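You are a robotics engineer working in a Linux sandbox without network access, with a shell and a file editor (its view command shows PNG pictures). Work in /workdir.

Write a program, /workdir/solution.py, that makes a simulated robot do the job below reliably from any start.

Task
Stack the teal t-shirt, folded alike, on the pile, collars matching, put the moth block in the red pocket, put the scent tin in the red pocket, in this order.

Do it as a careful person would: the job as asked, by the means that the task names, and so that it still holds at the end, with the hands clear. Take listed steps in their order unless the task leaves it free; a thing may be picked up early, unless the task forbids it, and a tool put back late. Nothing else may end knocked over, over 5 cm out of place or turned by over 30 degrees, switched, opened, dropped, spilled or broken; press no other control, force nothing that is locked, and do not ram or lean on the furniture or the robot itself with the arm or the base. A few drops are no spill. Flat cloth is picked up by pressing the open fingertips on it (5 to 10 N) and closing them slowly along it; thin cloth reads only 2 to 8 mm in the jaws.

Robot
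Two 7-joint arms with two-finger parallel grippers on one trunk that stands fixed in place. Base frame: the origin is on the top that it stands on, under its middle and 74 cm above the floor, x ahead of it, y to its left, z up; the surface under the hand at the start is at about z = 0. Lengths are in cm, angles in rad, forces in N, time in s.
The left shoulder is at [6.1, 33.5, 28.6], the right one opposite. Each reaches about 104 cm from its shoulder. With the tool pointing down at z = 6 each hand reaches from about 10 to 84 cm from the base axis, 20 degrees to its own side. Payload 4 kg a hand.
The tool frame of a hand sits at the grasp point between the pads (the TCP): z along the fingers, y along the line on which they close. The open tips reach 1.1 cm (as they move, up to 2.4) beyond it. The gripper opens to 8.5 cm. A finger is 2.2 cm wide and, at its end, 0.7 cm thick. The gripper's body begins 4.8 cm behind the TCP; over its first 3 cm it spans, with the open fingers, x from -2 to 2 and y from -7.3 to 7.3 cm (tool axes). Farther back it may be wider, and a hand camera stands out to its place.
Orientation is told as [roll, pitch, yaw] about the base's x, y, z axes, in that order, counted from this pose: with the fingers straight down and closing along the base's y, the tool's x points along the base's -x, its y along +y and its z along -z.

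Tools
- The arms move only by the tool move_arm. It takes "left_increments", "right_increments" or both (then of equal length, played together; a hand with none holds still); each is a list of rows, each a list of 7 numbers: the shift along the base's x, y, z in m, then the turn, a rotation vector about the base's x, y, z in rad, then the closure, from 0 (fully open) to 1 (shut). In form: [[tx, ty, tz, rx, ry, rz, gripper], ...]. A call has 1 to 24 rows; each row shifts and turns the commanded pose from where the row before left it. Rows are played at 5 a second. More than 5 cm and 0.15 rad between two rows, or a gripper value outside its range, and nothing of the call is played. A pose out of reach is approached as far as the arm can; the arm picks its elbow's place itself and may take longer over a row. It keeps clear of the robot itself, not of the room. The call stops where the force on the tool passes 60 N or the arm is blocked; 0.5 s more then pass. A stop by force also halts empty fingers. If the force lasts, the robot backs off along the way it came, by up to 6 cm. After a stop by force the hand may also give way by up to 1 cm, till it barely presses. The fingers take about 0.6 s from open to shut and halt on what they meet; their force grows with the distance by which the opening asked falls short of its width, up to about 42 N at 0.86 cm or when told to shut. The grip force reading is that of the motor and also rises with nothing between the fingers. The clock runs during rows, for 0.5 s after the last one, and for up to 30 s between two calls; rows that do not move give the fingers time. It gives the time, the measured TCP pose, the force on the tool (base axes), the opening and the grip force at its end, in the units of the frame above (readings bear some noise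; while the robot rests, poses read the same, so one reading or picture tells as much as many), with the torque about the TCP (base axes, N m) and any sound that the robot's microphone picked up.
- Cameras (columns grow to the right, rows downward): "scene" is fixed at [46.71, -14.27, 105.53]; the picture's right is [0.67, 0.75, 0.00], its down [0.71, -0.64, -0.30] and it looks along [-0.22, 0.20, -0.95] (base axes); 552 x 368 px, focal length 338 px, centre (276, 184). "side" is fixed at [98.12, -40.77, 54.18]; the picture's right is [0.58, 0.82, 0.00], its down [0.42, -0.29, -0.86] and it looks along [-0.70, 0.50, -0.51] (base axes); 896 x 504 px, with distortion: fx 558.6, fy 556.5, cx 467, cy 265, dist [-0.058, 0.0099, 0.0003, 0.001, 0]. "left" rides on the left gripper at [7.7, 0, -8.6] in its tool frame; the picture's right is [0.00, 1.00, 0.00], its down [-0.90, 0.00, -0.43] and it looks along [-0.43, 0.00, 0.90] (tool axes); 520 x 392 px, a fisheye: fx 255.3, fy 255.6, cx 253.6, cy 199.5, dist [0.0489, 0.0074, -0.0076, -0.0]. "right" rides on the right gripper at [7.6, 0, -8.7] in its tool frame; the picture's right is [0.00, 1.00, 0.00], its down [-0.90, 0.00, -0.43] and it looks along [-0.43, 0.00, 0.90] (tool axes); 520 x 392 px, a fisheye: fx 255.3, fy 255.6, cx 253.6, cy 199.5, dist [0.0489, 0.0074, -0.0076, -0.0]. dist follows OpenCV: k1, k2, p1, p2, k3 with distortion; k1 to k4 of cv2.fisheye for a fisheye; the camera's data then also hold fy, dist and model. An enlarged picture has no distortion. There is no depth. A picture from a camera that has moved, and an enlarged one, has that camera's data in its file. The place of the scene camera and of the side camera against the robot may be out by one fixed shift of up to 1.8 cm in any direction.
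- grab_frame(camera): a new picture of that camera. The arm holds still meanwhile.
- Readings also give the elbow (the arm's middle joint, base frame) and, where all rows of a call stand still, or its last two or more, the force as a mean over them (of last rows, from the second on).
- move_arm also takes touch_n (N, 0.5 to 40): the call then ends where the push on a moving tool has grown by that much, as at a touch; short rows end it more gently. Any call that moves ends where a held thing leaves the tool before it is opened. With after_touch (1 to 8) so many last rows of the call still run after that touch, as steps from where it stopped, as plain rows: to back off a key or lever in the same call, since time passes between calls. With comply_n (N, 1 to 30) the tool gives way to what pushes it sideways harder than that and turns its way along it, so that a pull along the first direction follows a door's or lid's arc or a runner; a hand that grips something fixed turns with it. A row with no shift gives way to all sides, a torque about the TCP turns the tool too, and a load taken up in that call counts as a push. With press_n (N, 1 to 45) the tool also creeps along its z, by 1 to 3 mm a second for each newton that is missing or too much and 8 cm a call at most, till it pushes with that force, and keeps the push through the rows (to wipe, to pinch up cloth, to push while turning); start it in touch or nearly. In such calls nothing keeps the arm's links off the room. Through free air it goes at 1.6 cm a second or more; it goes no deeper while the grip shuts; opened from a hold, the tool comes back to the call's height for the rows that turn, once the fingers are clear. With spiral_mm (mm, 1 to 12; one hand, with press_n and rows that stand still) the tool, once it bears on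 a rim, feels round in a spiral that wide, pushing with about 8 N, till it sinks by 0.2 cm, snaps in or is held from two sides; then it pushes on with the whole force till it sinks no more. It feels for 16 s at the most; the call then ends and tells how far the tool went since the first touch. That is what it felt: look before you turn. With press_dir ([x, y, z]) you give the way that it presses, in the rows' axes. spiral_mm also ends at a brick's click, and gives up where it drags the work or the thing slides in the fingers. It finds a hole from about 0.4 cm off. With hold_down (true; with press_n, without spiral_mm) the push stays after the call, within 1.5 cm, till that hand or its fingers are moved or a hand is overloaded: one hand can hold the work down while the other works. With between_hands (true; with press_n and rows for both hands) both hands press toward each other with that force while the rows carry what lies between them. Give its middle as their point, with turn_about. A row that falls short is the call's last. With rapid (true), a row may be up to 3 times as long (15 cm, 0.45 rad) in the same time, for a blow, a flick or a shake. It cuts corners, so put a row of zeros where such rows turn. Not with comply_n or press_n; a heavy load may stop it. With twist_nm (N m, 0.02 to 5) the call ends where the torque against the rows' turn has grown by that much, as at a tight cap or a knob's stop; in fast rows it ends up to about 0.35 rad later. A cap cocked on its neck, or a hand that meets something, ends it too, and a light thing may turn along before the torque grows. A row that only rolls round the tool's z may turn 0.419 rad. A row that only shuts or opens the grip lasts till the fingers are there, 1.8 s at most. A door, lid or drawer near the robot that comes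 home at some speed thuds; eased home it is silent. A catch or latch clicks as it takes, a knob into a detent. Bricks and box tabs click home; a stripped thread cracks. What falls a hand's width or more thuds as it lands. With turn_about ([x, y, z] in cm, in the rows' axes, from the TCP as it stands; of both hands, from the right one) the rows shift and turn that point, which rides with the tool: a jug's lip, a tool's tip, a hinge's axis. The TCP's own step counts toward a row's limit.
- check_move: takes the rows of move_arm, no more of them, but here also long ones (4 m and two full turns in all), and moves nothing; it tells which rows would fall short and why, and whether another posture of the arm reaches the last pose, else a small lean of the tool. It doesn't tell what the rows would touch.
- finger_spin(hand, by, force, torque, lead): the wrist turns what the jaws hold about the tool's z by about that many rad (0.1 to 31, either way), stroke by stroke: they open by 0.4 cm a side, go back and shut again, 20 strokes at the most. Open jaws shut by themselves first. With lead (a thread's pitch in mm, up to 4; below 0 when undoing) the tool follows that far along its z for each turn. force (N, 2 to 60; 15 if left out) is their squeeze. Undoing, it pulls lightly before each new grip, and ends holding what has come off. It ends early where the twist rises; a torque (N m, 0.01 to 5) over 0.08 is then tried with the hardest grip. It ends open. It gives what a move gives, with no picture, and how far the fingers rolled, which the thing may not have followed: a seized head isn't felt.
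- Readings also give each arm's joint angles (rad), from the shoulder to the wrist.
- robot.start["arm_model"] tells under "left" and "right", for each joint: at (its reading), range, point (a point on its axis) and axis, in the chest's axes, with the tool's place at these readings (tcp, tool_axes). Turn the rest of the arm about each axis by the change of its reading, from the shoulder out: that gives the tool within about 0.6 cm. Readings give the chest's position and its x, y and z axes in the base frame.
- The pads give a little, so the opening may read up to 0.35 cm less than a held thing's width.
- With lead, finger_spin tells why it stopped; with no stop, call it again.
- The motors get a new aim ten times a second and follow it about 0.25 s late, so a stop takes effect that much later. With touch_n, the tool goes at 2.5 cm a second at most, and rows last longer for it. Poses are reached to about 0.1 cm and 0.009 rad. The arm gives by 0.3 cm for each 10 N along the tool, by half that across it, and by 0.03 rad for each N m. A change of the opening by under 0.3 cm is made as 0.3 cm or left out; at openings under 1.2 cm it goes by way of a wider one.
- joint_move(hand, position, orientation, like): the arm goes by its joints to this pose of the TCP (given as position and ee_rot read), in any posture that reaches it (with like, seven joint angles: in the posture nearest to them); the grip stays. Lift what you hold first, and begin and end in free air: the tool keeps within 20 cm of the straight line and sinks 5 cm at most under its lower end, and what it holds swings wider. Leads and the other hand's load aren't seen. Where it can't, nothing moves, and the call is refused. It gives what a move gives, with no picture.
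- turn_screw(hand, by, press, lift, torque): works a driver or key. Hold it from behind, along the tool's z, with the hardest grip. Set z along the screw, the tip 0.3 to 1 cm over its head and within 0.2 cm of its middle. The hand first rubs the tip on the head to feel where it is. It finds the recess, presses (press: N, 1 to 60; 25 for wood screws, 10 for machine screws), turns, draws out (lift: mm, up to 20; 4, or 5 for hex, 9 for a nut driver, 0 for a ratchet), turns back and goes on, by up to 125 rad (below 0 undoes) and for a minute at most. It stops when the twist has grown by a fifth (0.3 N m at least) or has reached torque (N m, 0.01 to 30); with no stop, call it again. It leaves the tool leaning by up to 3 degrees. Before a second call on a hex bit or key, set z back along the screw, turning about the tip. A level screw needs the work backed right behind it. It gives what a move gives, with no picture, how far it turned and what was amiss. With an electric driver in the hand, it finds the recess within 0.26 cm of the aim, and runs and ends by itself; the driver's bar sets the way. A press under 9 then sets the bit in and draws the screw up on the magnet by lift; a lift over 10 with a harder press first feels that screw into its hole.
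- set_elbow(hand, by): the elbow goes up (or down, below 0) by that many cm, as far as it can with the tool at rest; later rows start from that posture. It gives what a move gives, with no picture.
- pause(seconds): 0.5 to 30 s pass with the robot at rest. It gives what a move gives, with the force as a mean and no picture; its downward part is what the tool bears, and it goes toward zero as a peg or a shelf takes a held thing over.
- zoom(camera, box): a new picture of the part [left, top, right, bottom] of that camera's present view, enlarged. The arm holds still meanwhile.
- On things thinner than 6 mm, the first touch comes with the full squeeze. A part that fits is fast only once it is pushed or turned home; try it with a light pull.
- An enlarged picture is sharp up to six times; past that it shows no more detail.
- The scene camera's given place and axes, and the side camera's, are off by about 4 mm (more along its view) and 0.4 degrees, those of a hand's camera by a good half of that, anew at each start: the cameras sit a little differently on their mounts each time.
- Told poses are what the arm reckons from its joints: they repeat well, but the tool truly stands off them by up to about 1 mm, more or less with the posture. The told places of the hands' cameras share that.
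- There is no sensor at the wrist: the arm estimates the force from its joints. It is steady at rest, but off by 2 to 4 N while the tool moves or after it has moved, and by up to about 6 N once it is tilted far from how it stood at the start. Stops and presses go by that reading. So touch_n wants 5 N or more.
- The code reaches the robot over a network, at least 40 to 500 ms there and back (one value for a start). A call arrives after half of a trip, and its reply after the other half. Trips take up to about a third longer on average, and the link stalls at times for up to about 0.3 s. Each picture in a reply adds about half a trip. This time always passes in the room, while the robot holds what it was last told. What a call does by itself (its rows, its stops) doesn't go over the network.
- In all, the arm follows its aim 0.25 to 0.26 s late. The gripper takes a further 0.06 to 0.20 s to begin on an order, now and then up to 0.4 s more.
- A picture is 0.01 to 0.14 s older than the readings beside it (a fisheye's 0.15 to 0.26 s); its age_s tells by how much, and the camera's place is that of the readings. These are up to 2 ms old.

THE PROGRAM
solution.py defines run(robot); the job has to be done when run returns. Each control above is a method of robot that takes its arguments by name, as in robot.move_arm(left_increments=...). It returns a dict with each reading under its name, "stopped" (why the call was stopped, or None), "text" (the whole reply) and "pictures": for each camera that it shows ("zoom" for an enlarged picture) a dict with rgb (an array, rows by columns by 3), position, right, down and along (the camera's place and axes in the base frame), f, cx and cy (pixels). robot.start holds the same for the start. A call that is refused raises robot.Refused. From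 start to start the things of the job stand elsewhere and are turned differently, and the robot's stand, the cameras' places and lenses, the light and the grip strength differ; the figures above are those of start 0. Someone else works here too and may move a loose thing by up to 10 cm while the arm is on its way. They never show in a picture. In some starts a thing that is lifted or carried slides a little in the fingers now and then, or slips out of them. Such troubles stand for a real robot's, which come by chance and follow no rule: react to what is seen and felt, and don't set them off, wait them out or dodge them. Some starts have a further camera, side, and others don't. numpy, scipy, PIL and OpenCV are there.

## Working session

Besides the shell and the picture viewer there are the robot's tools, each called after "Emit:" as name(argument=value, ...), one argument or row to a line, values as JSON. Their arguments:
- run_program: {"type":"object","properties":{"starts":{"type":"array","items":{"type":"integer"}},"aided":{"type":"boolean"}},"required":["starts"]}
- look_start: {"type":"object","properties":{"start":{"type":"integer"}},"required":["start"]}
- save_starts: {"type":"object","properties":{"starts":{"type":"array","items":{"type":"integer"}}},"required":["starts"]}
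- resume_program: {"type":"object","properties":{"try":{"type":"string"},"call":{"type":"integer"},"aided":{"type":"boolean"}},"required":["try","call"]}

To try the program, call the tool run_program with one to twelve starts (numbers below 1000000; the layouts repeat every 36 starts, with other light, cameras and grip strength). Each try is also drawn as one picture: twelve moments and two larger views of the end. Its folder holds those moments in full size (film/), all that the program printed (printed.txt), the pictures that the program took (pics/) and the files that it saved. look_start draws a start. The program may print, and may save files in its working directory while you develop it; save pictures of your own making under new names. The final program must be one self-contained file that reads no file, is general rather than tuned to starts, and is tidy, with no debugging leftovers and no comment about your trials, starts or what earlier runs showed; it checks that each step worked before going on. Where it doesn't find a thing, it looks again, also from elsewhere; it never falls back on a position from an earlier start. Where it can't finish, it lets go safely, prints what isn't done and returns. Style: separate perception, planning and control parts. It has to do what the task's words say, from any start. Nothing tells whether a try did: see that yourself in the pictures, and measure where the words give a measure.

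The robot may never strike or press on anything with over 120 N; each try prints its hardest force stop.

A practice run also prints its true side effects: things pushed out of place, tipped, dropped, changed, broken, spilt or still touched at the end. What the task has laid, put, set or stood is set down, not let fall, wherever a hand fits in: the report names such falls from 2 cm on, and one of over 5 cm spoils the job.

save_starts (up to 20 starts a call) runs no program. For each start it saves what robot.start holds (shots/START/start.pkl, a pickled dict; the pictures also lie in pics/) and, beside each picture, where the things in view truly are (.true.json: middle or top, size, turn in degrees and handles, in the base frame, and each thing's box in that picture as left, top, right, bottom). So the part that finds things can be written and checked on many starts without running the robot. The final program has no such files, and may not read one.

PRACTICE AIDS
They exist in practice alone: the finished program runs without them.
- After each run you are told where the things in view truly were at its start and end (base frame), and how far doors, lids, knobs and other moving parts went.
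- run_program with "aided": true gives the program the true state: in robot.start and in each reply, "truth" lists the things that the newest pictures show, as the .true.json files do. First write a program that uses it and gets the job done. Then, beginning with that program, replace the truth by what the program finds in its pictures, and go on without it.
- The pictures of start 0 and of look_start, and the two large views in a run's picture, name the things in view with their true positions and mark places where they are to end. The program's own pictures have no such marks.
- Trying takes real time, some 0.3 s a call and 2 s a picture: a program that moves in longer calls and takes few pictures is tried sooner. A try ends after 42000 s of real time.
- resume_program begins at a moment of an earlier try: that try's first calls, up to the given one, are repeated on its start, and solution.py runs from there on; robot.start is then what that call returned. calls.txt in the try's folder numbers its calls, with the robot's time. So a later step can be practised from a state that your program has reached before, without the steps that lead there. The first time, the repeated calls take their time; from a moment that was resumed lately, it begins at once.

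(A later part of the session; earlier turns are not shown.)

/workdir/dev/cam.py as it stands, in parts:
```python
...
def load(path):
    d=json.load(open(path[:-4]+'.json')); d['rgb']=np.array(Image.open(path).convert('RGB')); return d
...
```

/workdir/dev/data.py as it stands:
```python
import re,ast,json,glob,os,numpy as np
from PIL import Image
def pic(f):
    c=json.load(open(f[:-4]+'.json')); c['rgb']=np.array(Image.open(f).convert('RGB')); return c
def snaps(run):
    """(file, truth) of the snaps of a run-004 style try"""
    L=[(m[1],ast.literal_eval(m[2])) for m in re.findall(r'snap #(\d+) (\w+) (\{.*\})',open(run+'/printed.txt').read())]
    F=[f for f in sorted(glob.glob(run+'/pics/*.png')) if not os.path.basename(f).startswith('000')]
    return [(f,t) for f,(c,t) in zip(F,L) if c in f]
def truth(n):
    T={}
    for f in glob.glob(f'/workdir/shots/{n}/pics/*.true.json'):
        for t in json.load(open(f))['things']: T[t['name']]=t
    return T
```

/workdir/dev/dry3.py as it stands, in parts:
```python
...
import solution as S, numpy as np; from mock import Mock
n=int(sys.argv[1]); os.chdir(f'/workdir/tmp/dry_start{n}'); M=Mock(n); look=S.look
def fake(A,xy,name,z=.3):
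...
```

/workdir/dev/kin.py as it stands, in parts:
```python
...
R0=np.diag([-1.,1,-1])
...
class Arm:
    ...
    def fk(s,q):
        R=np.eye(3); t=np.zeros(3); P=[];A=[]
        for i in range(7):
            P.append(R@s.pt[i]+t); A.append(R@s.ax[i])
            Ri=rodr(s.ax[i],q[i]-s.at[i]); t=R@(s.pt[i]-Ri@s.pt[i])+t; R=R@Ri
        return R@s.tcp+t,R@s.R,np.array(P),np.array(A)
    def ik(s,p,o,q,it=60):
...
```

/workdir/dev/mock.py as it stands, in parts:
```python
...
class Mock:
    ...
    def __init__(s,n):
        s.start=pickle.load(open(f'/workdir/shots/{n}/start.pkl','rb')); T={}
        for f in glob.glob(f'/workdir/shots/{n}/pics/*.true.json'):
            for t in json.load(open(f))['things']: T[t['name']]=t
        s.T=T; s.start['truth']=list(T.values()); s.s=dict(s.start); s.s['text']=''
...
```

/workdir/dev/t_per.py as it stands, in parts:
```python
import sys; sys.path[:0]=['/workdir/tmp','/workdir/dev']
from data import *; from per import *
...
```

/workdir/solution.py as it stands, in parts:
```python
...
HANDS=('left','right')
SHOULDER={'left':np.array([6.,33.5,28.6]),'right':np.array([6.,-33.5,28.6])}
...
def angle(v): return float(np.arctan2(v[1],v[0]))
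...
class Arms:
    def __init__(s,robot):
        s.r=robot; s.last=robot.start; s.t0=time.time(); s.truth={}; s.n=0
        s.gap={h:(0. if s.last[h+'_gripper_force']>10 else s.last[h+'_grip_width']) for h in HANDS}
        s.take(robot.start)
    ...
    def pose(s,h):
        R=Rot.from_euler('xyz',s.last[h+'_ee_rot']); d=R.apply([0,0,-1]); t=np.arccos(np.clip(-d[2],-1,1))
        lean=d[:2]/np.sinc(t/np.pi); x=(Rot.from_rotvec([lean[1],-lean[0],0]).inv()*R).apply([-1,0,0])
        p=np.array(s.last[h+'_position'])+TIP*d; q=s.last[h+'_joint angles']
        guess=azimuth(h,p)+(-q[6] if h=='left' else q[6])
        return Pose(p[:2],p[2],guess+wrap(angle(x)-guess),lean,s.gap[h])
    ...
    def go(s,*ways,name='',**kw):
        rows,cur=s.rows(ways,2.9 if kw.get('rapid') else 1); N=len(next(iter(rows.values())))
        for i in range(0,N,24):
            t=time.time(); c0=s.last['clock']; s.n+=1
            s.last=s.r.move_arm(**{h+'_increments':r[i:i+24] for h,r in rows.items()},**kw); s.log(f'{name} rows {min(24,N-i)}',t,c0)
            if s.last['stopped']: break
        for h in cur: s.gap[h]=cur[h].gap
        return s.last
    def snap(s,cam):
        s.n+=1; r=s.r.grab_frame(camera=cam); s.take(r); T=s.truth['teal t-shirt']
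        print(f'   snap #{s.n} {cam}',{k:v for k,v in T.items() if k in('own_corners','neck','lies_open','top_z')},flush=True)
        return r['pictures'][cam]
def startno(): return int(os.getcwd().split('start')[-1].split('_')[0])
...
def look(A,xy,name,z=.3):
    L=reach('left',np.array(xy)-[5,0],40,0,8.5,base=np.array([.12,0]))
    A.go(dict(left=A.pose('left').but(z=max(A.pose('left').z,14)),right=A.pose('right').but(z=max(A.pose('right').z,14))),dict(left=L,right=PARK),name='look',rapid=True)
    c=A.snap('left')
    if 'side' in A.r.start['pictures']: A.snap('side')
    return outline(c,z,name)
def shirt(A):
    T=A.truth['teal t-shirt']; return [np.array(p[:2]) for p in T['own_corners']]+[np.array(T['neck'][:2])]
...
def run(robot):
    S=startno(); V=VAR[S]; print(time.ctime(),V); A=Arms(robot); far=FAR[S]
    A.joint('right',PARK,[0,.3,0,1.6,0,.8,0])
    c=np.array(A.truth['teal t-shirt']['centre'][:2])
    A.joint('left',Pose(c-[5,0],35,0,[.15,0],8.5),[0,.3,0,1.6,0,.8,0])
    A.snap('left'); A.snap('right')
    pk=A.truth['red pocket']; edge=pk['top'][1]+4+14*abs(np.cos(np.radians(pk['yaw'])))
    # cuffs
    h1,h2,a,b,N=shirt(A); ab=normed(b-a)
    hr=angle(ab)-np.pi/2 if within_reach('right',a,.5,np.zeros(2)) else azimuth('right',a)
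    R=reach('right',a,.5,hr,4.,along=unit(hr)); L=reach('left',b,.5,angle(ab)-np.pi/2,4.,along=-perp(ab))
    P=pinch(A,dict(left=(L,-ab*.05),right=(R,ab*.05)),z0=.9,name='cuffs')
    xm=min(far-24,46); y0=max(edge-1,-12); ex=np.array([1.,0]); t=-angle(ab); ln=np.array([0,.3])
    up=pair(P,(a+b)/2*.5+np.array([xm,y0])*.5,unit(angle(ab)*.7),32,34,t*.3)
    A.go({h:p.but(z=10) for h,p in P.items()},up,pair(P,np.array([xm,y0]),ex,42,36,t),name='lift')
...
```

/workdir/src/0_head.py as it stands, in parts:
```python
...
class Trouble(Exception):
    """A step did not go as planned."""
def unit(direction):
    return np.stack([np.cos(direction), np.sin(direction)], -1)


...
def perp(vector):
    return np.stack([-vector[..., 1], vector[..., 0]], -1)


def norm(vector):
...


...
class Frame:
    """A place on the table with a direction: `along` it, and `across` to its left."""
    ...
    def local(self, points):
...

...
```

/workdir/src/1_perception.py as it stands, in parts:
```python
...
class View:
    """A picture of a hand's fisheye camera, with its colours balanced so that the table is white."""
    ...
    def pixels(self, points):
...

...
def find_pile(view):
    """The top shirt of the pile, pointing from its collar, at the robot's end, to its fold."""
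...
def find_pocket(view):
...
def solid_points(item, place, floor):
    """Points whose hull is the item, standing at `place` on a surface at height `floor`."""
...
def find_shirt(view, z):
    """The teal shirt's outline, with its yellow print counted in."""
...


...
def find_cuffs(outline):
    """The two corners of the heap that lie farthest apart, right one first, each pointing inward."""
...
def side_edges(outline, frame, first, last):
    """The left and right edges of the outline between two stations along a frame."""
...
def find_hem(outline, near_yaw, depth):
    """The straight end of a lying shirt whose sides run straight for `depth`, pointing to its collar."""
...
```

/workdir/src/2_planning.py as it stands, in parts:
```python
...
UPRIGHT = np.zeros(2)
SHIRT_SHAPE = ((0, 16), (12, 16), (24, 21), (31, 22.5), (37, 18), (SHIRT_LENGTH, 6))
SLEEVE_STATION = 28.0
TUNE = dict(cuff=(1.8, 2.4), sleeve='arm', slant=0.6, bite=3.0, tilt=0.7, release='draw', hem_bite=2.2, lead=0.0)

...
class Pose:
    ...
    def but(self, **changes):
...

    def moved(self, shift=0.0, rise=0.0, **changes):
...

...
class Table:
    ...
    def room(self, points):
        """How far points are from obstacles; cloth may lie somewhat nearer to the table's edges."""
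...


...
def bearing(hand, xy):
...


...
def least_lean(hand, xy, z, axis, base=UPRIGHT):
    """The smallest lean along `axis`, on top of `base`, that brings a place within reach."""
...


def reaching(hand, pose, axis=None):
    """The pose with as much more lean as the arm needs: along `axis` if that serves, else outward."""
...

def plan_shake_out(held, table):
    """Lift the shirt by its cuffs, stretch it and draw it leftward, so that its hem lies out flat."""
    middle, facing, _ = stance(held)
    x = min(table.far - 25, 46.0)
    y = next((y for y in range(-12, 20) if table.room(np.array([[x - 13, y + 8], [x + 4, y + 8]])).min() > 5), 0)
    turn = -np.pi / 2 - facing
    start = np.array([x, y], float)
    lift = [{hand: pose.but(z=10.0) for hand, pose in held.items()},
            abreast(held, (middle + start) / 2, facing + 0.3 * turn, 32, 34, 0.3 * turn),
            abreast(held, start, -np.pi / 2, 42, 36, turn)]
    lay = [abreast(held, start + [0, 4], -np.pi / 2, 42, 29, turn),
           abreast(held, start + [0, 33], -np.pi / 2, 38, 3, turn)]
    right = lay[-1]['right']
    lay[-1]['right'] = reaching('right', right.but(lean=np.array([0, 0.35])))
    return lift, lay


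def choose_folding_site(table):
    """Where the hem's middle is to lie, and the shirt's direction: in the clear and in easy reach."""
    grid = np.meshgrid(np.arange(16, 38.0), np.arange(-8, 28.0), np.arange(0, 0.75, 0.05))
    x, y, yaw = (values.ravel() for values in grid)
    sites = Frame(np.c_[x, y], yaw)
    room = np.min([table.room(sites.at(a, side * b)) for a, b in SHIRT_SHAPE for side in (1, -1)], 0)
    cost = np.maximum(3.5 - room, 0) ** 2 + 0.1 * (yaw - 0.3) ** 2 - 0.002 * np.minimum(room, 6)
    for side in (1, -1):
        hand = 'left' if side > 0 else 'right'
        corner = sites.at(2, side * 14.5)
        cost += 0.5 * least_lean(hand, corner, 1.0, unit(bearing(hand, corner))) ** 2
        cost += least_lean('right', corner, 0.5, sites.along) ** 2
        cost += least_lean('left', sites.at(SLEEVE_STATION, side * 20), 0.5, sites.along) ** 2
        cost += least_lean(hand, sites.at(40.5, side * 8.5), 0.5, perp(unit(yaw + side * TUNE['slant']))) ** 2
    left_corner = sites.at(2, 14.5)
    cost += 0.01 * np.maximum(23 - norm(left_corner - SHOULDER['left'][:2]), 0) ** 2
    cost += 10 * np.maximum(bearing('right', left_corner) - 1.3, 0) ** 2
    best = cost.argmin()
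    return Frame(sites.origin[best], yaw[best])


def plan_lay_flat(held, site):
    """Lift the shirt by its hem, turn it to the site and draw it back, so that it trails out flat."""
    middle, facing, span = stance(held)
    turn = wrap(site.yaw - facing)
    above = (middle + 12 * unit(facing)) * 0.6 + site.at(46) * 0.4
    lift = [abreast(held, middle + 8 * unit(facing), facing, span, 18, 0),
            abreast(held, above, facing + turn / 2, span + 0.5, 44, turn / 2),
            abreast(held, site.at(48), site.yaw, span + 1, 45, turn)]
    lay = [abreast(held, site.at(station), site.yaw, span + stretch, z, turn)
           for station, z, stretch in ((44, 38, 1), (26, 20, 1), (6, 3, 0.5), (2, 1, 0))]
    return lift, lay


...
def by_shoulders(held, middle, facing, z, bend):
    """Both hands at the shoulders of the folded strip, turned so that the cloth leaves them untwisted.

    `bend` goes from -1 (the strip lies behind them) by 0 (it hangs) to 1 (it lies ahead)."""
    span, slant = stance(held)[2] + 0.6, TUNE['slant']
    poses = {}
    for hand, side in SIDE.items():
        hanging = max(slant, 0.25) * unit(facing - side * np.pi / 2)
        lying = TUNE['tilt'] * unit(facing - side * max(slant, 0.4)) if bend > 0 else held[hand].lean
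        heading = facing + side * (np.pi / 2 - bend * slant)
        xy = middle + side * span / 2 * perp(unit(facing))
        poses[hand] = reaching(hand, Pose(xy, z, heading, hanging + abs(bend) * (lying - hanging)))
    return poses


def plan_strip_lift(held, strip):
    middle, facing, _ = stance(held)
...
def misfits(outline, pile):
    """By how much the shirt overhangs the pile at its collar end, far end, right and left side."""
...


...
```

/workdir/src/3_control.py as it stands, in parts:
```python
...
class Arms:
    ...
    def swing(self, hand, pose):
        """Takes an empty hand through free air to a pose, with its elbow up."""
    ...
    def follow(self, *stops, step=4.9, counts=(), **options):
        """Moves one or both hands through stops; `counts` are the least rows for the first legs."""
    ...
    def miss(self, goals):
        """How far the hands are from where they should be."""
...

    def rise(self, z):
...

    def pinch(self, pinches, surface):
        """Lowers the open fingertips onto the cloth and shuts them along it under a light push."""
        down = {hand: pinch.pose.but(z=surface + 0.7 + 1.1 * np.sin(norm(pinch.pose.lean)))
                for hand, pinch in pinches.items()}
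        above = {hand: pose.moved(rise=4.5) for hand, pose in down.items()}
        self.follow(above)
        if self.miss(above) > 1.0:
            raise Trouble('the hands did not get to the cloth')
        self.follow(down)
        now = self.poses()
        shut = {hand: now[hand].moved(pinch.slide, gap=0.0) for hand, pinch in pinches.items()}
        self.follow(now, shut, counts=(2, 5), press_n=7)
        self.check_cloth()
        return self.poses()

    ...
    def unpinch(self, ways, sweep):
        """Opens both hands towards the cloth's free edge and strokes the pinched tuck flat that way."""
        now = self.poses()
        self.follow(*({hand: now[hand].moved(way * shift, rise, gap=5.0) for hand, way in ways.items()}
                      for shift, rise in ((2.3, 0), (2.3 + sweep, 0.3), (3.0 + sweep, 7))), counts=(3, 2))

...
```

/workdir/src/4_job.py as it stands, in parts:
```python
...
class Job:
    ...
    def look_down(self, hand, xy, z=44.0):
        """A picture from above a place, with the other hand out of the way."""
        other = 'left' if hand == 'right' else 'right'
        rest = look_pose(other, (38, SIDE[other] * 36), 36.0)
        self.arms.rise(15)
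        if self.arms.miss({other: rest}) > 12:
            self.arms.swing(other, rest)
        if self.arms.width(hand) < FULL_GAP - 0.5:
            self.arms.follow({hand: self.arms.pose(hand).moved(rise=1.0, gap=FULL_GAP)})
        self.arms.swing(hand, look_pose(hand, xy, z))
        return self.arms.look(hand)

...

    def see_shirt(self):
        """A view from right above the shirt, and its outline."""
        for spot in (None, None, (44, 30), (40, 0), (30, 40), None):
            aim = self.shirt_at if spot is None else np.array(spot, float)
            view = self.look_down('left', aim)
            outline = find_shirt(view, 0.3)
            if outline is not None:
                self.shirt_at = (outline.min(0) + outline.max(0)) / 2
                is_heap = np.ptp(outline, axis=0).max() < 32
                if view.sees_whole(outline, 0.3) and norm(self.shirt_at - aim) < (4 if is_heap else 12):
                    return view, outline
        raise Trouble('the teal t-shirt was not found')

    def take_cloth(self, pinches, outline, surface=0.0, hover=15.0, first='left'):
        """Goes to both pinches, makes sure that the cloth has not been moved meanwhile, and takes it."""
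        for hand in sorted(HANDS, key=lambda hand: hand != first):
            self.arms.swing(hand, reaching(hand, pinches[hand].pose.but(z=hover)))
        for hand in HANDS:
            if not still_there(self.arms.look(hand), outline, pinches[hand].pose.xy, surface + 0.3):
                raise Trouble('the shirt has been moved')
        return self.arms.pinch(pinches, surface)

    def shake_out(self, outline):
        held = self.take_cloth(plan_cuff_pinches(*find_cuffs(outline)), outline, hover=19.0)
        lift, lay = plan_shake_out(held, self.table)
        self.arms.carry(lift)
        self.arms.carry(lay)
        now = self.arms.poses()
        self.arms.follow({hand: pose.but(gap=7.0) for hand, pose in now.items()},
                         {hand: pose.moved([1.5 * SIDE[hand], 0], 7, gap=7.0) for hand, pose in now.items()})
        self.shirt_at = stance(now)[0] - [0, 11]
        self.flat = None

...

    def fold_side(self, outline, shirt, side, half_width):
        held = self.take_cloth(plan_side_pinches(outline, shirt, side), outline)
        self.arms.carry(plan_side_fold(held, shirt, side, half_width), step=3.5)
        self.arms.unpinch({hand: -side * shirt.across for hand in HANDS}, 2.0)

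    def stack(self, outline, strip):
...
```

```bash
cd /workdir && cat > dev/tail.py <<'E'


# ============================ development only ============================
import os as _os, time as _time, traceback as _tb, inspect as _inspect
VARIANTS = {}
#VARIANTS#
_START = int(_os.getcwd().split('start')[-1].split('_')[0])
TUNE.update(VARIANTS.get(_START, {}))
_LOG = open('log.txt', 'w')
def _log(*a): print(*a, file=_LOG, flush=True)
class _Spy:
    def __init__(s, robot): s.r = robot; s.start = robot.start; s.Refused = robot.Refused; s.n = 0; s.t0 = _time.time(); s.clock = robot.start['clock']; s.pics = 0; s.job = None
    def __getattr__(s, name):
        def call(**kw):
            s.n += 1; t = _time.time()
            who = [f.function for f in _inspect.stack(0)[1:9] if f.function not in ('follow', 'run', '_run', '<lambda>', 'advance_shirt', 'stack_shirt', '<module>')][:3]
            try: r = getattr(s.r, name)(**kw)
            except s.Refused as e:
                _log(f'#{s.n} {name} {who} REFUSED {e}'); raise
            head = f"#{s.n} [{_time.time()-s.t0:.0f}s] {'<'.join(who)} {name} real {_time.time()-t:.0f}"
            if name in ('grab_frame', 'zoom'):
                T = {x['name']: x for x in r.get('truth') or []}
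                _log(head, kw, {k: {a: b for a, b in v.items() if a in ('centre', 'own_corners', 'neck', 'top_z', 'lies_open', 'yaw', 'corners')} for k, v in T.items() if k[:4] in ('teal', 'moth', 'scen')})
                return r
            if 'clock' in r:
                line = ''
                for h in HANDS:
                    if kw.get('hand') == h or h + '_increments' in kw:
                        line += f" | {h[0]} {np.round(r[h+'_position'],1).tolist()} w {r[h+'_grip_width']} g {r[h+'_gripper_force']} F {r[h+'_ft_force']} q {np.round(r[h+'_joint angles'],1).tolist()}".replace(', ', ' ')
                _log(head, f"sim {r['clock']-s.clock:.1f}", 'STOP ' + str(r['stopped']) if r['stopped'] else '', line); s.clock = r['clock']
                for l in r['text'].split('\n'):
                    if l and not l.startswith(('clock', 'left_', 'right_', 'chest')) and 'joints allow' not in l: _log('    !', l[:300])
            return r
        return call
def _save(name, view, z):
    cv2.imwrite(name + '.png', (view.map(z)[..., ::-1] * 205).clip(0, 255).astype(np.uint8))
_see = Job.see_shirt
def _see_shirt(self):
    view, outline = _see(self); self.k = getattr(self, 'k', 0) + 1; _save(f'shirt{self.k}', view, 0.3)
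    h = self.flat and find_hem(outline, self.flat.yaw, 21)
    _log('SHIRT', self.k, h, h and side_edges(outline, h, 2, 41)[::12, 1:].round(1).T.tolist()); return view, outline
Job.see_shirt = _see_shirt
def _hook(self, name):
    _log('HOOK', name); r = self.arms.robot
    if 'side' in r.start['pictures']:
        cv2.imwrite(f'{name}_side.png', r.grab_frame(camera='side')['pictures']['side']['rgb'][..., ::-1])
    elif name != 'stacked':
        cv2.imwrite(f'{name}_side.png', r.grab_frame(camera='scene')['pictures']['scene']['rgb'][..., ::-1])
    if name in ('hanging', 'stacked'):
        v = self.arms.look('right'); _save(name, v, PILE_TOP + 1); _log('  pile', self.pile, find_pile(v), find_pocket(v))
        cv2.imwrite(f'{name}_right.png', (v.rgb[..., ::-1] * 205).clip(0, 255).astype(np.uint8))
    if name == 'stacked':
        u = v.pixels(np.r_[self.pile.origin, PILE_TOP]); box = [int(max(0, u[0] - 115)), int(max(0, u[1] - 115)), int(min(520, u[0] + 115)), int(min(392, u[1] + 115))]
        cv2.imwrite('stacked_zoom.png', r.zoom(camera='right', box=box)['pictures']['zoom']['rgb'][..., ::-1])
Job.hook = _hook
_site = choose_folding_site
def choose_folding_site(table):
    s = _site(table); _log('SITE', s, table); return s
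_run = run
def run(robot):
    _log('TUNE', TUNE)
    try: _run(_Spy(robot))
    except Exception:
        _log(_tb.format_exc()); print(_tb.format_exc()[-600:])
E
cat > dev/build.py <<'E'
"""build.py final | dev [variants.py]"""
import sys,glob
s=''.join(open(f).read() for f in sorted(glob.glob('/workdir/src/[0-9]_*.py')))
if sys.argv[1]=='dev': s+=open('/workdir/dev/tail.py').read().replace('#VARIANTS#',open(sys.argv[2]).read() if len(sys.argv)>2 else '')
open('/workdir/solution.py','w').write(s)
E
cat > dev/mock2.py <<'E'
"""Offline stand-in: arm kinematics, flat-shaded pictures and a scripted shirt."""
import sys,os,pickle,json,glob,numpy as np,cv2
sys.path[:0]=['/workdir','/workdir/dev']
from kin import Arm,R0; import data
from scipy.spatial.transform import Rotation as Rot
n=int(sys.argv[1]); d=f'/workdir/tmp/dry_start{n}'; os.makedirs(d,exist_ok=True); os.chdir(d)
import solution as S
def shape(f,k):
    s=[x for x in data.snaps('/workdir/runs/004_start8') if 'left' in x[0]][k]; C=S.find_shirt(S.View(data.pic(s[0])),.3); return f(C).local(C)
def heapframe(C): a,b=S.find_cuffs(C); return S.Frame(a.origin,S.angle(b.origin-a.origin))
HEAP=shape(heapframe,0); OUT=shape(lambda C:S.find_hem(C,1.6,13),1); FLAT=shape(lambda C:S.find_hem(C,.3,20),2)
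def seg(p,q,a,b):
    t=np.linspace(0,1,12)[:,None]; return np.linalg.norm((p+t*(q-p))[:,None]-(a+t*(b-a))[None],axis=2).min()
class Mock:
    class Refused(Exception): pass
    def __init__(s):
        s.start=pickle.load(open(f'/workdir/shots/{n}/start.pkl','rb')); s.T=T=data.truth(n); s.s=dict(s.start,text='',stopped=None); s.worst={}
        s.arm={h:Arm(s.start,h) for h in S.HANDS}
        for a in s.arm.values(): a.rng[2]=[-1e-3,1e-3]
        s.q={h:np.array(s.start[h+'_joint angles']) for h in S.HANDS}; s.fresh={h:True for h in S.HANDS}
        t=np.array(T['teal t-shirt']['own_corners'])[:,:2]; f=S.Frame(t[2],S.angle(t[3]-t[2])); f.origin=f.at(-1.6); s.put(f,HEAP)
        s.left=T['teal t-shirt']['centre'][1]+16; s.far=61.2 if n in(9,14,16) else 71.3
        if 'red pocket' in T: p=T['red pocket']; s.pocket=S.Frame(np.array(p['top'][:2]),np.radians(p['yaw']-90))
        else: s.pocket=S.Frame(np.array([53.,-28]),0.)
        s.items={i:S.Frame(np.array(T[i.name]['centre'][:2]),np.radians(T[i.name]['yaw']+90)) for i in(S.BLOCK,S.TIN)}; s.held=None
        s.left=max(s.left,s.pocket.origin[1]+66)
    def put(s,f,L,z=.3): s.shirt=np.c_[f.origin+L[:,:1]*f.along+L[:,1:]*f.across,np.full(len(L),z)]
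    def warn(s,key,val,msg):
        import inspect; w=[f.function for f in inspect.stack(0) if f.function in('survey','shake_out','lay_flat','fold_side','stack','stow','see_shirt')][0]
        k=(w,key)
        if val>s.worst.get(k,(-1e9,))[0]: s.worst[k]=(val,msg)
    def set(s,h,p,R,q0):
        q0=np.array(q0,float); q0[2]=0; q,ep,er=s.arm[h].ik(np.array(p),R,q0,150); s.q[h]=q
        if ep>.5 or er>.05: s.warn(h+' short',ep+10*er,f'{np.round(p)} {ep:.1f} {er:.2f} q{q.round(1)}')
        if abs(q[6])>2.85: s.warn(h+' j7',abs(q[6]),f'{q[6]:.2f}')
        s.s[h+'_position']=list(p); s.s[h+'_ee_rot']=list(R.as_euler('xyz')); s.s[h+'_joint angles']=list(q)
    def caps(s,h):
        x,R,P,A=s.arm[h].fk(s.q[h]); sh=S.SHOULDER[h]; g=3.0+.27*s.s[h+'_grip_width']
        return dict(base=(sh*[1,1,0],sh,4.7),upper=(sh,P[3],4.7),fore=(P[3],P[5],4.5),wrist=(P[5],x-R[:,2]*13,4.4),knuckle=(x-R[:,2]*6.5-R[:,1]*g,x-R[:,2]*6.5+R[:,1]*g,2),cam=(x+R@[7.7,0,-8.6],x+R@[7.7,0,-12],2.6))
    def clear(s):
        if any(s.fresh.values()): return
        L,Rr=s.caps('left'),s.caps('right'); M=dict(mast=(np.array([2,0,0.]),np.array([2,0,100.]),2))
        own=lambda C:({k:C[k] for k in('wrist','knuckle','cam')},{k:C[k] for k in('base','upper')})
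        for nm,(A,B) in dict(arms=(L,Rr),lmast=(L,M),rmast=(Rr,M),lown=own(L),rown=own(Rr)).items():
            c,w=min((seg(a[0],a[1],b[0],b[1])-a[2]-b[2],(i,j)) for i,a in A.items() for j,b in B.items())
            if c<3: s.warn(nm,-c,f"{c:.1f} {w} L{np.round(s.s['left_position'])} R{np.round(s.s['right_position'])}")
    def joint_move(s,hand,position,orientation,like):
        s.s=dict(s.s); s.fresh[hand]=False; s.set(hand,position,Rot.from_euler('xyz',orientation),like); s.clear(); return s.s
    def move_arm(s,**k):
        s.s=dict(s.s); H=[h for h in S.HANDS if h+'_increments' in k]; N=len(k[H[0]+'_increments']); assert N<=24
        for i in range(N):
            for h in H:
                r=k[h+'_increments'][i]; assert np.linalg.norm(r[:3])<=.05 and np.linalg.norm(r[3:6])<=.15 and 0<=r[6]<=1,r
                p=np.array(s.s[h+'_position'])+np.array(r[:3])*100; R=Rot.from_rotvec(r[3:6])*Rot.from_euler('xyz',s.s[h+'_ee_rot'])
                if s.fresh[h]: s.s[h+'_position']=list(p)
                else: s.set(h,p,R,s.q[h])
                w=max(.3,8.5*(1-r[6]))
                if h=='right':
                    tip=(p+2.4*R.apply([0,0,-1])); hd=S.angle(R.apply([0,1,0]))
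                    for it,f in s.items.items():
                        if s.held is None and np.linalg.norm(f.origin-tip[:2])<1 and tip[2]<2 and w<it.length: s.held=it
                    if s.held:
                        s.items[s.held]=S.Frame(tip[:2],hd)
                        if w>s.held.length: s.held=None
                        else: w=s.held.length
                s.s[h+'_grip_width']=w
            if i%2==(N-1)%2: s.clear()
        s.s['clock']+=.5+.2*N; return s.s
    def zoom(s,camera,box): return dict(s.s,pictures=dict(zoom=s.start['pictures']['left']))
    def grab_frame(s,camera):
        if camera not in S.HANDS: return dict(s.s,pictures=s.start['pictures'])
        R=Rot.from_euler('xyz',s.s[camera+'_ee_rot']).as_matrix()@R0
        c=dict(s.start['pictures'][camera],position=s.s[camera+'_position']+R@[7.7,0,-8.6],right=R@[0,1,0],down=R@[-.902,0,-.431],along=R@[-.431,0,.902],rgb=np.full((392,520,3),(150,100,60),np.uint8))
        V=S.View(c); im=c['rgb']
        def poly(P,col,dense=True):
            P=np.array(P,float)
            if dense: P=np.vstack([a+np.linspace(0,1,60)[:,None]*(b-a) for a,b in zip(P,np.roll(P,-1,0))])
            l=(P-V.origin)@V.axes.T; r=np.linalg.norm(l[:,:2],axis=1); t=np.arctan2(r,l[:,2]); u=V.centre+V.focal*l[:,:2]*(np.where(t<1.3,t*np.polyval(V.lens,t*t),t*1.07)/r)[:,None]
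            u=(u*16).astype(np.int32); cv2.fillPoly(im,[u if dense is not None else cv2.convexHull(u)],col,cv2.LINE_AA,4)
        box=lambda f,a,b,z:[[*f.at(i*a/2,j*b/2),z] for i,j in((1,1),(1,-1),(-1,-1),(-1,1))]
        poly([[s.far,s.left,0],[s.far,s.left-128,0],[s.far-80,s.left-128,0],[s.far-80,s.left,0]],(200,200,200))
        poly(box(S.Frame(s.pocket.at(0,-11.5),s.pocket.yaw),28,31,3.2),(180,137,97)); poly(box(s.pocket,26.8,6.8,3.6),(170,45,42)); poly(box(s.pocket,25.6,5.6,3.6),(180,137,97))
        poly(box(S.Frame(s.pocket.at(0,-15.25),s.pocket.yaw),21.8,18.1,4.2),(205,127,74))
        for it,f in s.items.items(): poly(S.solid_points(it,f,.4),(150,105,178) if it.is_round else (190,102,80),None)
        poly(s.shirt,(60,135,125),False)
        if s.s[camera+'_grip_width']>6:
            for x in(150,365): cv2.fillPoly(im,[np.array([[x-12,240],[x+12,240],[x+(x-257)*.6+45,392],[x+(x-257)*.6-45,392]],np.int32)],(25,25,25))
        return dict(s.s,pictures={camera:c})
M=Mock()
def after(name,fn):
    old=getattr(S.Job,name)
    def new(self,*a): r=old(self,*a); fn(self,*a); return r
    setattr(S.Job,name,new)
after('shake_out',lambda j,o:M.put(S.Frame(j.shirt_at+[4.5,-13.5],1.65),OUT))
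after('lay_flat',lambda j,*a:M.put(j.flat,FLAT))
def folded(j,o,f,side,hw):
    L=f.local(M.shirt[:,:2]); L[:,1]=side*np.minimum(side*L[:,1],hw); M.put(f,L)
after('fold_side',folded)
after('stack',lambda j,*a:M.put(j.pile,np.array([[a*11,b*9] for a,b in((1,1),(1,-1),(-1,-1),(-1,1))]).repeat(1,0),5.8))
import io,contextlib; o=io.StringIO()
with contextlib.redirect_stdout(o): S.run(M)
site=[l for l in open('log.txt') if l.startswith('SITE')]
print(n,o.getvalue().replace('\n',' | ')[-700:],site and site[0][24:62],f"clock {M.s['clock']:.0f}")
for k,v in M.worst.items(): print('    ',k,v[1])
E
python3 dev/build.py dev && time python3 dev/mock2.py 8 && python3 dev/mock2.py 0
```

```text
8 misfits [-0.4 -0.5 -0.5 -0.4] print 0.0 | Done. |  [21., -7.]), yaw=np.float64(0.30000000 clock 85
     ('shake_out', 'arms') 2.1 ('fore', 'fore') L[52. 30. 21.] R[33. 25. 21.]
     ('lay_flat', 'arms') 2.4 ('fore', 'fore') L[37. -4. 17.] R[64. -0. 17.]
     ('lay_flat', 'right short') [ 23. -21.   4.] 1.4 0.05 q[ 0.6  0.5  0.   2.5  0.   0.2 -1.9]
0 in set |     if ep>.5 or er>.05: s.warn(h+' short',ep+10*er,f'{np.round(p)} {ep:.1f} {er:.2f} q{q.round(1)}') |                         ~~~~~~^^^^^^^^^^^^^^^^^^^^^^^^^^^^^^^^^^^^^^^^^^^^^^^^^^^^^^^^^^^^^^^^^^^^^^ |   File "/workdir/dev/mock2.py", line 29, in warn |     import inspect; w=[f.function for f in inspect.stack(0) if f.function in('survey','shake_out','lay_flat','fold_side','stack','stow','see_shirt')][0] |                       ~~~~~~~~~~~~~~~~~~~~~~~~~~~~~~~~~~~~~~~~~~~~~~~~~~~~~~~~~~~~~~~~~~~~~~~~~~~~~~~~~~~~~~~~~~~~~~~~~~~~~~~~~~~~~~~~~~~~~~~~~~~~~~~^^^ | IndexError: list index out of range |  |  [26., 20.]), yaw=np.float64(0.05), len clock 62
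     ('shake_out', 'arms') 2.2 ('fore', 'fore') L[58. 29. 30.] R[30. 23. 30.]
     ('lay_flat', 'left short') [24. 34.  4.] 1.1 0.04 q[-0.1  0.5  0.   2.5  0.   0.3  1.6]
     ('fold_side', 'arms') -3.1 ('upper', 'fore') L[53. 40. 17.] R[27. 35. 17.]
     ('see_shirt', 'arms') 1.3 ('upper', 'fore') L[54. 20. 17.] R[28. 21. 17.]
     ('stack', 'left j7') -2.96
     ('stack', 'left short') [ 40. -13.  10.] 2.2 0.15 q[ 1.   0.6  0.   1.9  1.   0.3 -3. ]
real	0m6.287s
user	0m5.666s
sys	0m0.839s
```

```bash
cd /workdir && python3 - <<'E'
def sub(p,a,b):
    s=open(p).read(); assert a in s,(p,a); open(p,'w').write(s.replace(a,b))
sub('dev/mock2.py',"in('survey','shake_out','lay_flat','fold_side','stack','stow','see_shirt')][0]","in('survey','shake_out','lay_flat','fold_side','stack','stow','see_shirt','stack_shirt')][0]")
sub('src/3_control.py',"""        self.follow(*({hand: now[hand].moved(way * shift, rise, gap=5.0) for hand, way in ways.items()}
                      for shift""","""        self.follow(*({hand: reaching(hand, now[hand].moved(way * shift, rise, gap=5.0)) for hand, way in ways.items()}
                      for shift""")
sub('src/3_control.py',"""        above = {hand: pose.moved(rise=4.5) for hand, pose in down.items()}
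        self.follow(above)
        if self.miss(above) > 1.0:
            raise Trouble('the hands did not get to the cloth')
        self.follow(down)
""","""        self.follow(down)
        if self.miss(down) > 1.2:
            raise Trouble('the hands did not get to the cloth')
""")
sub('src/4_job.py',"""hover=15.0, first='left'):""","""hover=6.0):""")
sub('src/4_job.py',"""        for hand in sorted(HANDS, key=lambda hand: hand != first):
            self.arms.swing(hand, reaching(hand, pinches[hand].pose.but(z=hover)))
""","""        above = {hand: reaching(hand, pinch.pose.but(z=hover)) for hand, pinch in pinches.items()}
        for hand, pose in above.items():
            crossing = np.clip(-SIDE[hand] * pose.xy[1] - 12, 0, 14)
            above[hand] = pose, reaching(hand, pose.moved([0, SIDE[hand] * crossing], 8.0))
        for hand in HANDS:
            self.arms.swing(hand, above[hand][1])
        self.arms.follow({hand: above[hand][0] for hand in HANDS}, counts=(3,))
""")
sub('src/4_job.py',"hover=19.0","hover=10.0")
sub('src/4_job.py',"self.arms.rise(15)","self.arms.rise(12)")
sub('src/2_planning.py',"unit(facing - side * max(slant, 0.4))","unit(facing - side * 0.95)")
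sub('src/2_planning.py',"tilt=0.7","tilt=0.6")
sub('src/2_planning.py',"""        cost += 0.5 * least_lean(hand, corner, 1.0, unit(bearing(hand, corner))) ** 2
""","""        behind = sites.at(-3, side * 14.5)
        cost += 0.5 * least_lean(hand, behind, 1.0, unit(bearing(hand, behind))) ** 2
""")
sub('src/2_planning.py',"""    cost += 0.01 * np.maximum(23 - norm(left_corner - SHOULDER['left'][:2]), 0) ** 2
""","""    out, aside = (np.sum((left_corner - SHOULDER['left'][:2]) * way, -1) for way in (left_arm, perp(left_arm)))
    cost += 0.02 * np.maximum(16 - np.hypot(0.8 * out - 3, aside), 0) ** 2
""")
sub('src/2_planning.py',"""    left_corner = sites.at(2, 14.5)
""","""    left_corner, left_arm = sites.at(2, 14.5), unit(bearing('left', sites.at(SLEEVE_STATION, 19)))
""")
sub('src/2_planning.py',"+ 0.1 * (yaw - 0.3) ** 2 - 0.002 * np.minimum(room, 6)","+ 0.1 * (yaw - 0.3) ** 2 + 1e-4 * (y - 2) ** 2 - 0.002 * np.minimum(room, 6)")
sub('dev/tail.py',"_log('SITE', s, table)","_log('SITE', s.origin, round(s.yaw, 2), 'far', table.far, 'left', table.left)")
sub('dev/mock2.py',"site[0][24:62]","site[0][5:-1]")
E
python3 dev/build.py dev && (seq 0 19 | xargs -P2 -I{} sh -c 'python3 dev/mock2.py {} > tmp/mock_{}.txt 2>&1'); for i in $(seq 0 19); do cat tmp/mock_$i.txt; done | grep -v "'shake_out', 'arms') [12]" | grep -v "'lay_flat', 'arms') [12]" | cut -c1-200
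```

```text
0 misfits [-0.5 -0.5 -0.6 -0.5] print 0.0 | Done. |  [26.  7.] 0.5 far 71.4 left 61.599999999999994 clock 84
1 misfits [-0.4 -0.5 -0.5 -0.5] print 0.0 | Done. |  [23.  4.] 0.3 far 71.4 left 54.80000000000001 clock 83
2 misfits [-0.5 -0.4 -0.6 -0.5] print 0.0 | Done. |  [26. 20.] 0.0 far 71.4 left 69.0 clock 86
     ('fold_side', 'arms') -1.9 ('upper', 'fore') L[54. 38.  8.] R[28. 35.  8.]
     ('see_shirt', 'arms') 1.2 ('upper', 'fore') L[54. 19. 14.] R[28. 21. 14.]
3 misfits [-0.5 -0.5 -0.5 -0.6] print 0.0 | Done. |  [24. -1.] 0.35 far 71.30000000000001 left 46.599999999999994 clock 85
4 misfits [-0.5 -0.5 -0.5 -0.5] print 0.0 | Done. |  [23. -1.] 0.3 far 71.2 left 44.599999999999994 clock 86
5 misfits [-0.5 -0.5 -0.5 -0.6] print 0.0 | Done. |  [24.  0.] 0.35 far 71.4 left 57.80000000000001 clock 85
6 misfits [-0.5 -0.6 -0.5 -0.5] print 0.0 | Done. |  [23.  0.] 0.4 far 71.2 left 45.0 clock 84
7 misfits [-0.4 -0.5 -0.5 -0.5] print 0.0 | Done. |  [26.  3.] 0.2 far 71.4 left 52.599999999999994 clock 84
     ('stack', 'left j7') -2.97
8 misfits [-0.4 -0.5 -0.5 -0.4] print 0.0 | Done. |  [24. -2.] 0.3 far 71.30000000000001 left 43.19999999999999 clock 86
/workdir/dev/kin.py:26: RuntimeWarning: divide by zero encountered in scalar divide
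  dq*=min(1,0.3/np.abs(dq).max())
9 misfits [-0.6 -0.6 -0.5 -0.5] print 0.0 | Done. |  [18.  3.] 0.45 far 61.2 left 55.0 clock 84
     ('fold_side', 'rmast') 2.8 ('fore', 'mast') L[35. 32.  3.] R[13. 18.  3.]
     ('stack', 'left j7') -2.97
     ('stack', 'left short') [ 29. -23.  10.] 1.0 0.08 q[ 1.3  0.7  0.   1.8  0.7  0.2 -3. ]
10 misfits [-0.5 -0.6 -0.6 -0.5] print 0.0 | Done. |  [22. -8.] 0.15 far 71.4 left 66.0 clock 82
     ('stack', 'left short') [ 37. -18.  10.] 0.8 0.06 q[ 1.1  0.6  0.   1.9  0.7  0.1 -2.8]
     ('stack', 'left j7') -3.02
11 misfits [-0.5 -0.5 -0.5 -0.5] print 0.0 | Done. |  [24. -1.] 0.4 far 71.4 left 44.400000000000006 clock 85
12 misfits [-0.5 -0.5 -0.5 -0.5] print 0.0 | Done. |  [24. -2.] 0.3 far 71.4 left 57.19999999999999 clock 87
13 misfits [-0.5 -0.4 -0.5 -0.5] print 0.0 | Done. |  [23. -1.] 0.3 far 71.2 left 58.599999999999994 clock 87
     ('stack', 'left j7') -3.05
14 misfits [-0.4 -0.5 -0.5 -0.5] print 0.0 | Done. |  [18.  1.] 0.45 far 61.2 left 55.19999999999999 clock 82
     ('shake_out', 'right j7') -2.86
     ('fold_side', 'rmast') 2.9 ('fore', 'mast') L[35. 30.  8.] R[13. 16.  8.]
     ('stack', 'left j7') -3.05
     ('stow', 'rmast') 3.0 ('fore', 'mast') L[33. 36. 38.] R[  8. -14.  12.]
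15 misfits [-0.5 -0.5 -0.5 -0.5] print 0.0 | Done. |  [24.  0.] 0.35 far 71.2 left 47.19999999999999 clock 84
16 misfits [-0.5 -0.5 -0.5 -0.5] print 0.0 | Done. |  [18.  3.] 0.45 far 61.2 left 56.80000000000001 clock 85
     ('fold_side', 'rmast') 2.8 ('fore', 'mast') L[35. 32.  3.] R[13. 18.  3.]
     ('stack', 'left j7') -2.96
     ('stack', 'left short') [ 30. -22.  10.] 1.3 0.10 q[ 1.2  0.7  0.   1.8  0.7  0.3 -3. ]
17 misfits [-0.4 -0.5 -0.5 -0.5] print 0.0 | Done. |  [26. -8.] 0.3 far 71.4 left 61.400000000000006 clock 83
     ('stack', 'right short') [ 33. -32.  10.] 0.6 0.02 q[-0.5  0.3  0.   2.5 -1.1  0.5  0.3]
18 misfits [-0.4 -0.5 -0.6 -0.6] print 0.0 | Done. |  [24. -2.] 0.3 far 71.4 left 48.0 clock 88
     ('stack', 'left j7') -2.97
19 misfits [-0.5 -0.6 -0.5 -0.5] print 0.0 | Done. |  [26. -5.] 0.35 far 71.4 left 67.6 clock 82
```

```bash
cd /workdir && cat > dev/ed.py <<'E'
def sub(p,a,b):
    p='/workdir/'+p; s=open(p).read(); assert s.count(a)>=1,(p,a); open(p,'w').write(s.replace(a,b))
def between(p,a,b,new):
    p='/workdir/'+p; s=open(p).read(); i=s.index(a); j=s.index(b,i); open(p,'w').write(s[:i]+new+s[j:])
E
cat > dev/mockall.sh <<'E'
cd /workdir; (for i in ${@:-$(seq 0 19)}; do echo $i; done | xargs -P2 -I{} sh -c 'python3 dev/mock2.py {} > tmp/mock_{}.txt 2>&1'); for i in ${@:-$(seq 0 19)}; do cat tmp/mock_$i.txt; done | grep -v "'arms') [12]" | grep -v "mast') [23]" | grep -v -E "RuntimeWarn|dq\*=" | sed 's/misfits.*print 0.0 | //' | cut -c1-700
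E
python3 - <<'E'
import sys; sys.path.insert(0,'/workdir/dev'); from ed import *
sub('src/2_planning.py',"""    room = np.min([table.room(sites.at(a, side * b)) for a, b in SHIRT_SHAPE for side in (1, -1)], 0)
""","""    room = np.min([table.room(sites.at(a, share * np.interp(a, *zip(*SHIRT_SHAPE))))
                   for a in np.linspace(0, SHIRT_LENGTH, 12) for share in np.linspace(-1, 1, 7)], 0)
""")
sub('src/2_planning.py',"((0, 16), (12, 16), (24, 21), (31, 22.5), (37, 18), (SHIRT_LENGTH, 6))","((0, 16), (21, 16), (23, 20.5), (31, 22), (36, 18), (SHIRT_LENGTH, 6))")
sub('src/2_planning.py',"""        hanging = max(slant, 0.25) * unit(facing - side * np.pi / 2)
        lying = TUNE['tilt'] * unit(facing - side * 0.95) if bend > 0 else held[hand].lean
        heading = facing + side * (np.pi / 2 - bend * slant)
        xy = middle + side * span / 2 * perp(unit(facing))
""","""        xy = middle + side * span / 2 * perp(unit(facing))
        heading = facing + side * (np.pi / 2 - bend * slant)
        hanging = max(slant, 0.25) * unit(facing - side * np.pi / 2)
        ahead = min(facing - 0.95, bearing(hand, xy)) if hand == 'left' else facing + 0.95
        lying = TUNE['tilt'] * unit(ahead) if bend > 0 else held[hand].lean
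""")
sub('dev/tail.py',"'far', table.far, 'left', table.left","'far', round(table.far), 'left', round(table.left)")
E
python3 dev/build.py dev && bash dev/mockall.sh
```

```text
0 Done. |  [26. 21.] 0.0 far 71 left 62 clock 85
     ('fold_side', 'arms') -4.9 ('upper', 'fore') L[54. 39.  8.] R[28. 36.  8.]
     ('see_shirt', 'arms') -0.5 ('upper', 'fore') L[54. 20. 14.] R[28. 22. 14.]
1 Done. |  [23.  4.] 0.3 far 71 left 55 clock 83
2 Done. |  [26. 20.] 0.0 far 71 left 69 clock 86
     ('fold_side', 'arms') -1.9 ('upper', 'fore') L[54. 38.  8.] R[28. 35.  8.]
3 Done. |  [23. -1.] 0.35 far 71 left 47 clock 85
4 Done. |  [23. -1.] 0.3 far 71 left 45 clock 86
5 Done. |  [24.  0.] 0.35 far 71 left 58 clock 85
6 Done. |  [23.  0.] 0.4 far 71 left 45 clock 84
7 Done. |  [26.  3.] 0.2 far 71 left 53 clock 84
8 Done. |  [24. -2.] 0.3 far 71 left 43 clock 86
9 Done. |  [20.  2.] 0.6 far 61 left 55 clock 84
10 Done. |  [26. 18.] 0.0 far 71 left 66 clock 84
11 Done. |  [24. -1.] 0.4 far 71 left 44 clock 85
12 Done. |  [24. -2.] 0.3 far 71 left 57 clock 87
13 Done. |  [24. -2.] 0.35 far 71 left 59 clock 87
     ('stack', 'left j7') -3.02
14 Done. |  [18.  2.] 0.45 far 61 left 55 clock 83
     ('shake_out', 'right j7') -2.86
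     ('stack', 'left j7') -3.03
15 Done. |  [24.  0.] 0.35 far 71 left 47 clock 84
16 Done. |  [20.  3.] 0.6 far 61 left 57 clock 85
17 Done. |  [26. 21.] 0.0 far 71 left 61 clock 85
     ('fold_side', 'arms') -4.9 ('upper', 'fore') L[54. 39.  8.] R[28. 36.  8.]
     ('see_shirt', 'arms') -0.5 ('upper', 'fore') L[54. 20. 14.] R[28. 22. 14.]
     ('stack', 'right short') [ 33. -32.  10.] 0.6 0.02 q[-0.5  0.3  0.   2.5 -1.1  0.5  0.4]
18 Done. |  [24. -2.] 0.3 far 71 left 48 clock 88
     ('stack', 'left j7') -2.97
19 Done. |  [26. 22.] 0.0 far 71 left 68 clock 84
     ('fold_side', 'arms') -7.9 ('upper', 'fore') L[54. 40.  8.] R[28. 37.  8.]
     ('fold_side', 'rmast') 1.5 ('upper', 'mast') L[54. 40.  3.] R[28. 38.  3.]
     ('see_shirt', 'arms') -0.9 ('upper', 'fore') L[54. 21. 14.] R[28. 23. 14.]
```

```bash
cd /workdir && cat > tmp/site.py <<'E'
import sys; sys.path[:0]=['/workdir','/workdir/dev']
exec(''.join(open(f'/workdir/src/{f}.py').read() for f in('0_head','1_perception','2_planning')))
import data
def arm_line(hand,xy,z,lean):
    tilt=norm(lean); level=np.sinc(tilt/np.pi)[...,None]*lean
    tip=np.c_[xy,np.full(len(xy),z)]; wrist=tip+WRIST_TO_TIP*np.c_[-level,np.cos(tilt)]
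    line=wrist-SHOULDER[hand]; span=norm(line)[:,None]; e=line/span
    up=np.array([0,0,1])-e[:,2:]*e; up/=norm(up)[:,None]
    part=(span**2+UPPER_ARM**2-FOREARM**2)/(2*span)
    elbow=SHOULDER[hand]+part*e+np.sqrt(np.maximum(UPPER_ARM**2-part**2,0))*up
    J=[np.broadcast_to(SHOULDER[hand],tip.shape),elbow,wrist,(wrist+tip)/2]
    return np.stack([a+(b-a)*t for a,b in zip(J,J[1:]) for t in np.linspace(0,1,7)],1)
def pair(places):
    cost=0; L={}; info=[]
    for hand,(xy,axis) in places.items():
        if axis is None: axis=unit(bearing(hand,xy)); w=.3
        else: w=1
        t=np.clip(least_lean(hand,xy,.5,axis),-1.5,1.5); cost=cost+w*t**2; L[hand]=arm_line(hand,xy,3.,t[:,None]*axis); info.append(t)
    c=norm(L['left'][:,:,None]-L['right'][:,None]).min((1,2))-9.2
    m=np.min([norm(l[...,:2]-[2,0]).min(1) for l in L.values()],0)-6.7
    return cost+.02*np.maximum(5-np.minimum(c,m),0)**2,np.stack(info+[np.minimum(c,m)],-1)
np.set_printoptions(precision=2,suppress=True,linewidth=200)
for n,far in ((0,71),(19,71),(10,71),(17,71),(9,61),(16,61),(7,71),(8,71)):
    T=data.truth(n); p=T['red pocket']; b,t=(np.array(T[k]['centre'][:2]) for k in('moth block','scent tin'))
    table=Table(far,p['top'][1]+(69 if n!=8 else 83),[Frame((b+t)/2,angle(t-b),*DISH_SIZE),Frame(np.array(p['top'][:2]),np.radians(p['yaw']-90),28.3,8.3),Frame(SHOULDER['left'][:2],0.,11,11),Frame(np.array([2.,0]),0.,11,10)])
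    x,y,yaw=(v.ravel() for v in np.meshgrid(np.arange(16,56,1.),np.arange(-8,56,1.),np.arange(-1.7,.9,.1)))
    S=Frame(np.c_[x,y],yaw); room=np.min([table.room(S.at(a,s*np.interp(a,*zip(*SHIRT_SHAPE)))) for a in np.linspace(0,43.5,12) for s in np.linspace(-1,1,7)],0)
    k=room>3; S=Frame(S.origin[k],yaw[k]); res=[]
    for hem,sl in(('right','left'),('left','right')):
        parts=[pair({h:(S.at(0,s*14.5),None) for h,s in SIDE.items()})]+[pair({hem:(S.at(2,s*15),S.along),sl:(S.at(28,s*19.5),S.along)}) for s in(-1,1)]+[pair({h:(S.at(40.5,s*8.5),perp(unit(S.yaw+s*.6))) for h,s in SIDE.items()})]
        c=sum(p[0] for p in parts); i=c.argmin(); print(n,'hem',hem,S.origin[i],S.yaw[i].round(2),'cost',c[i].round(2),*[p[1][i] for p in parts])
E
python3 tmp/site.py
```

```text
0 hem right [26. 17.] 0.1 cost 0.19 [-0.2   0.   13.88] [0.   0.   9.12] [0.  0.  2.3] [ 0.    0.18 10.34]
0 hem left [46. 48.] -1.7 cost 0.24 [0.   0.5  2.68] [0.   0.   7.04] [ 0.   -0.18 20.13] [0. 0. 4.]
19 hem right [26. 13.] 0.3 cost 0.19 [-0.26  0.   15.2 ] [ 0.   0.  10.5] [0.   0.   2.98] [ 0.    0.3  12.06]
19 hem left [46. 48.] -1.7 cost 0.24 [0.   0.5  2.68] [0.   0.   7.04] [ 0.   -0.18 20.13] [0. 0. 4.]
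10 hem right [27.  8.] 0.4 cost 0.11 [-0.18  0.   14.74] [ 0.    0.   11.19] [0.   0.   6.07] [ 0.    0.32 12.35]
10 hem left [46. 48.] -1.7 cost 0.24 [0.   0.5  2.68] [0.   0.   7.04] [ 0.   -0.18 20.13] [0. 0. 4.]
17 hem right [26. 17.] 0.1 cost 0.19 [-0.2   0.   13.88] [0.   0.   9.12] [0.  0.  2.3] [ 0.    0.18 10.34]
17 hem left [46. 48.] -1.7 cost 0.24 [0.   0.5  2.68] [0.   0.   7.04] [ 0.   -0.18 20.13] [0. 0. 4.]
9 hem right [16.  7.] 0.2 cost 0.15 [-0.34  0.    9.62] [ 0.    0.   12.61] [0.   0.   2.61] [0.  0.  7.8]
9 hem left [16.  3.] 0.6 cost 0.27 [-0.2   0.    3.87] [0.   0.   6.33] [0.4  0.04 3.13] [0.  0.  7.8]
16 hem right [20.  2.] 0.6 cost 0.18 [-0.14  0.    7.95] [ 0.    0.   14.72] [0.   0.   2.13] [0.  0.1 9.2]
16 hem left [20.  1.] 0.7 cost 0.3 [-0.1   0.    6.18] [0.   0.   3.36] [0.26 0.   2.18] [0.   0.14 9.77]
7 hem right [26.  2.] 0.2 cost 0.0 [-0.02  0.   19.24] [0.   0.   9.88] [0.   0.   8.83] [0.  0.  7.8]
7 hem left [36. 27.] -1.2 cost 0.02 [0.   0.   5.21] [-0.12  0.   13.26] [ 0.   -0.04 17.84] [0.   0.   5.94]
8 hem right [21. -8.] 0.5 cost 0.0 [0.   0.   6.24] [ 0.    0.   14.49] [0.   0.   5.08] [0.  0.  7.8]
8 hem left [26. -8.] 0.2 cost 0.0 [ 0.    0.   14.49] [0.   0.   5.36] [0.   0.   5.75] [0.  0.  7.8]
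```

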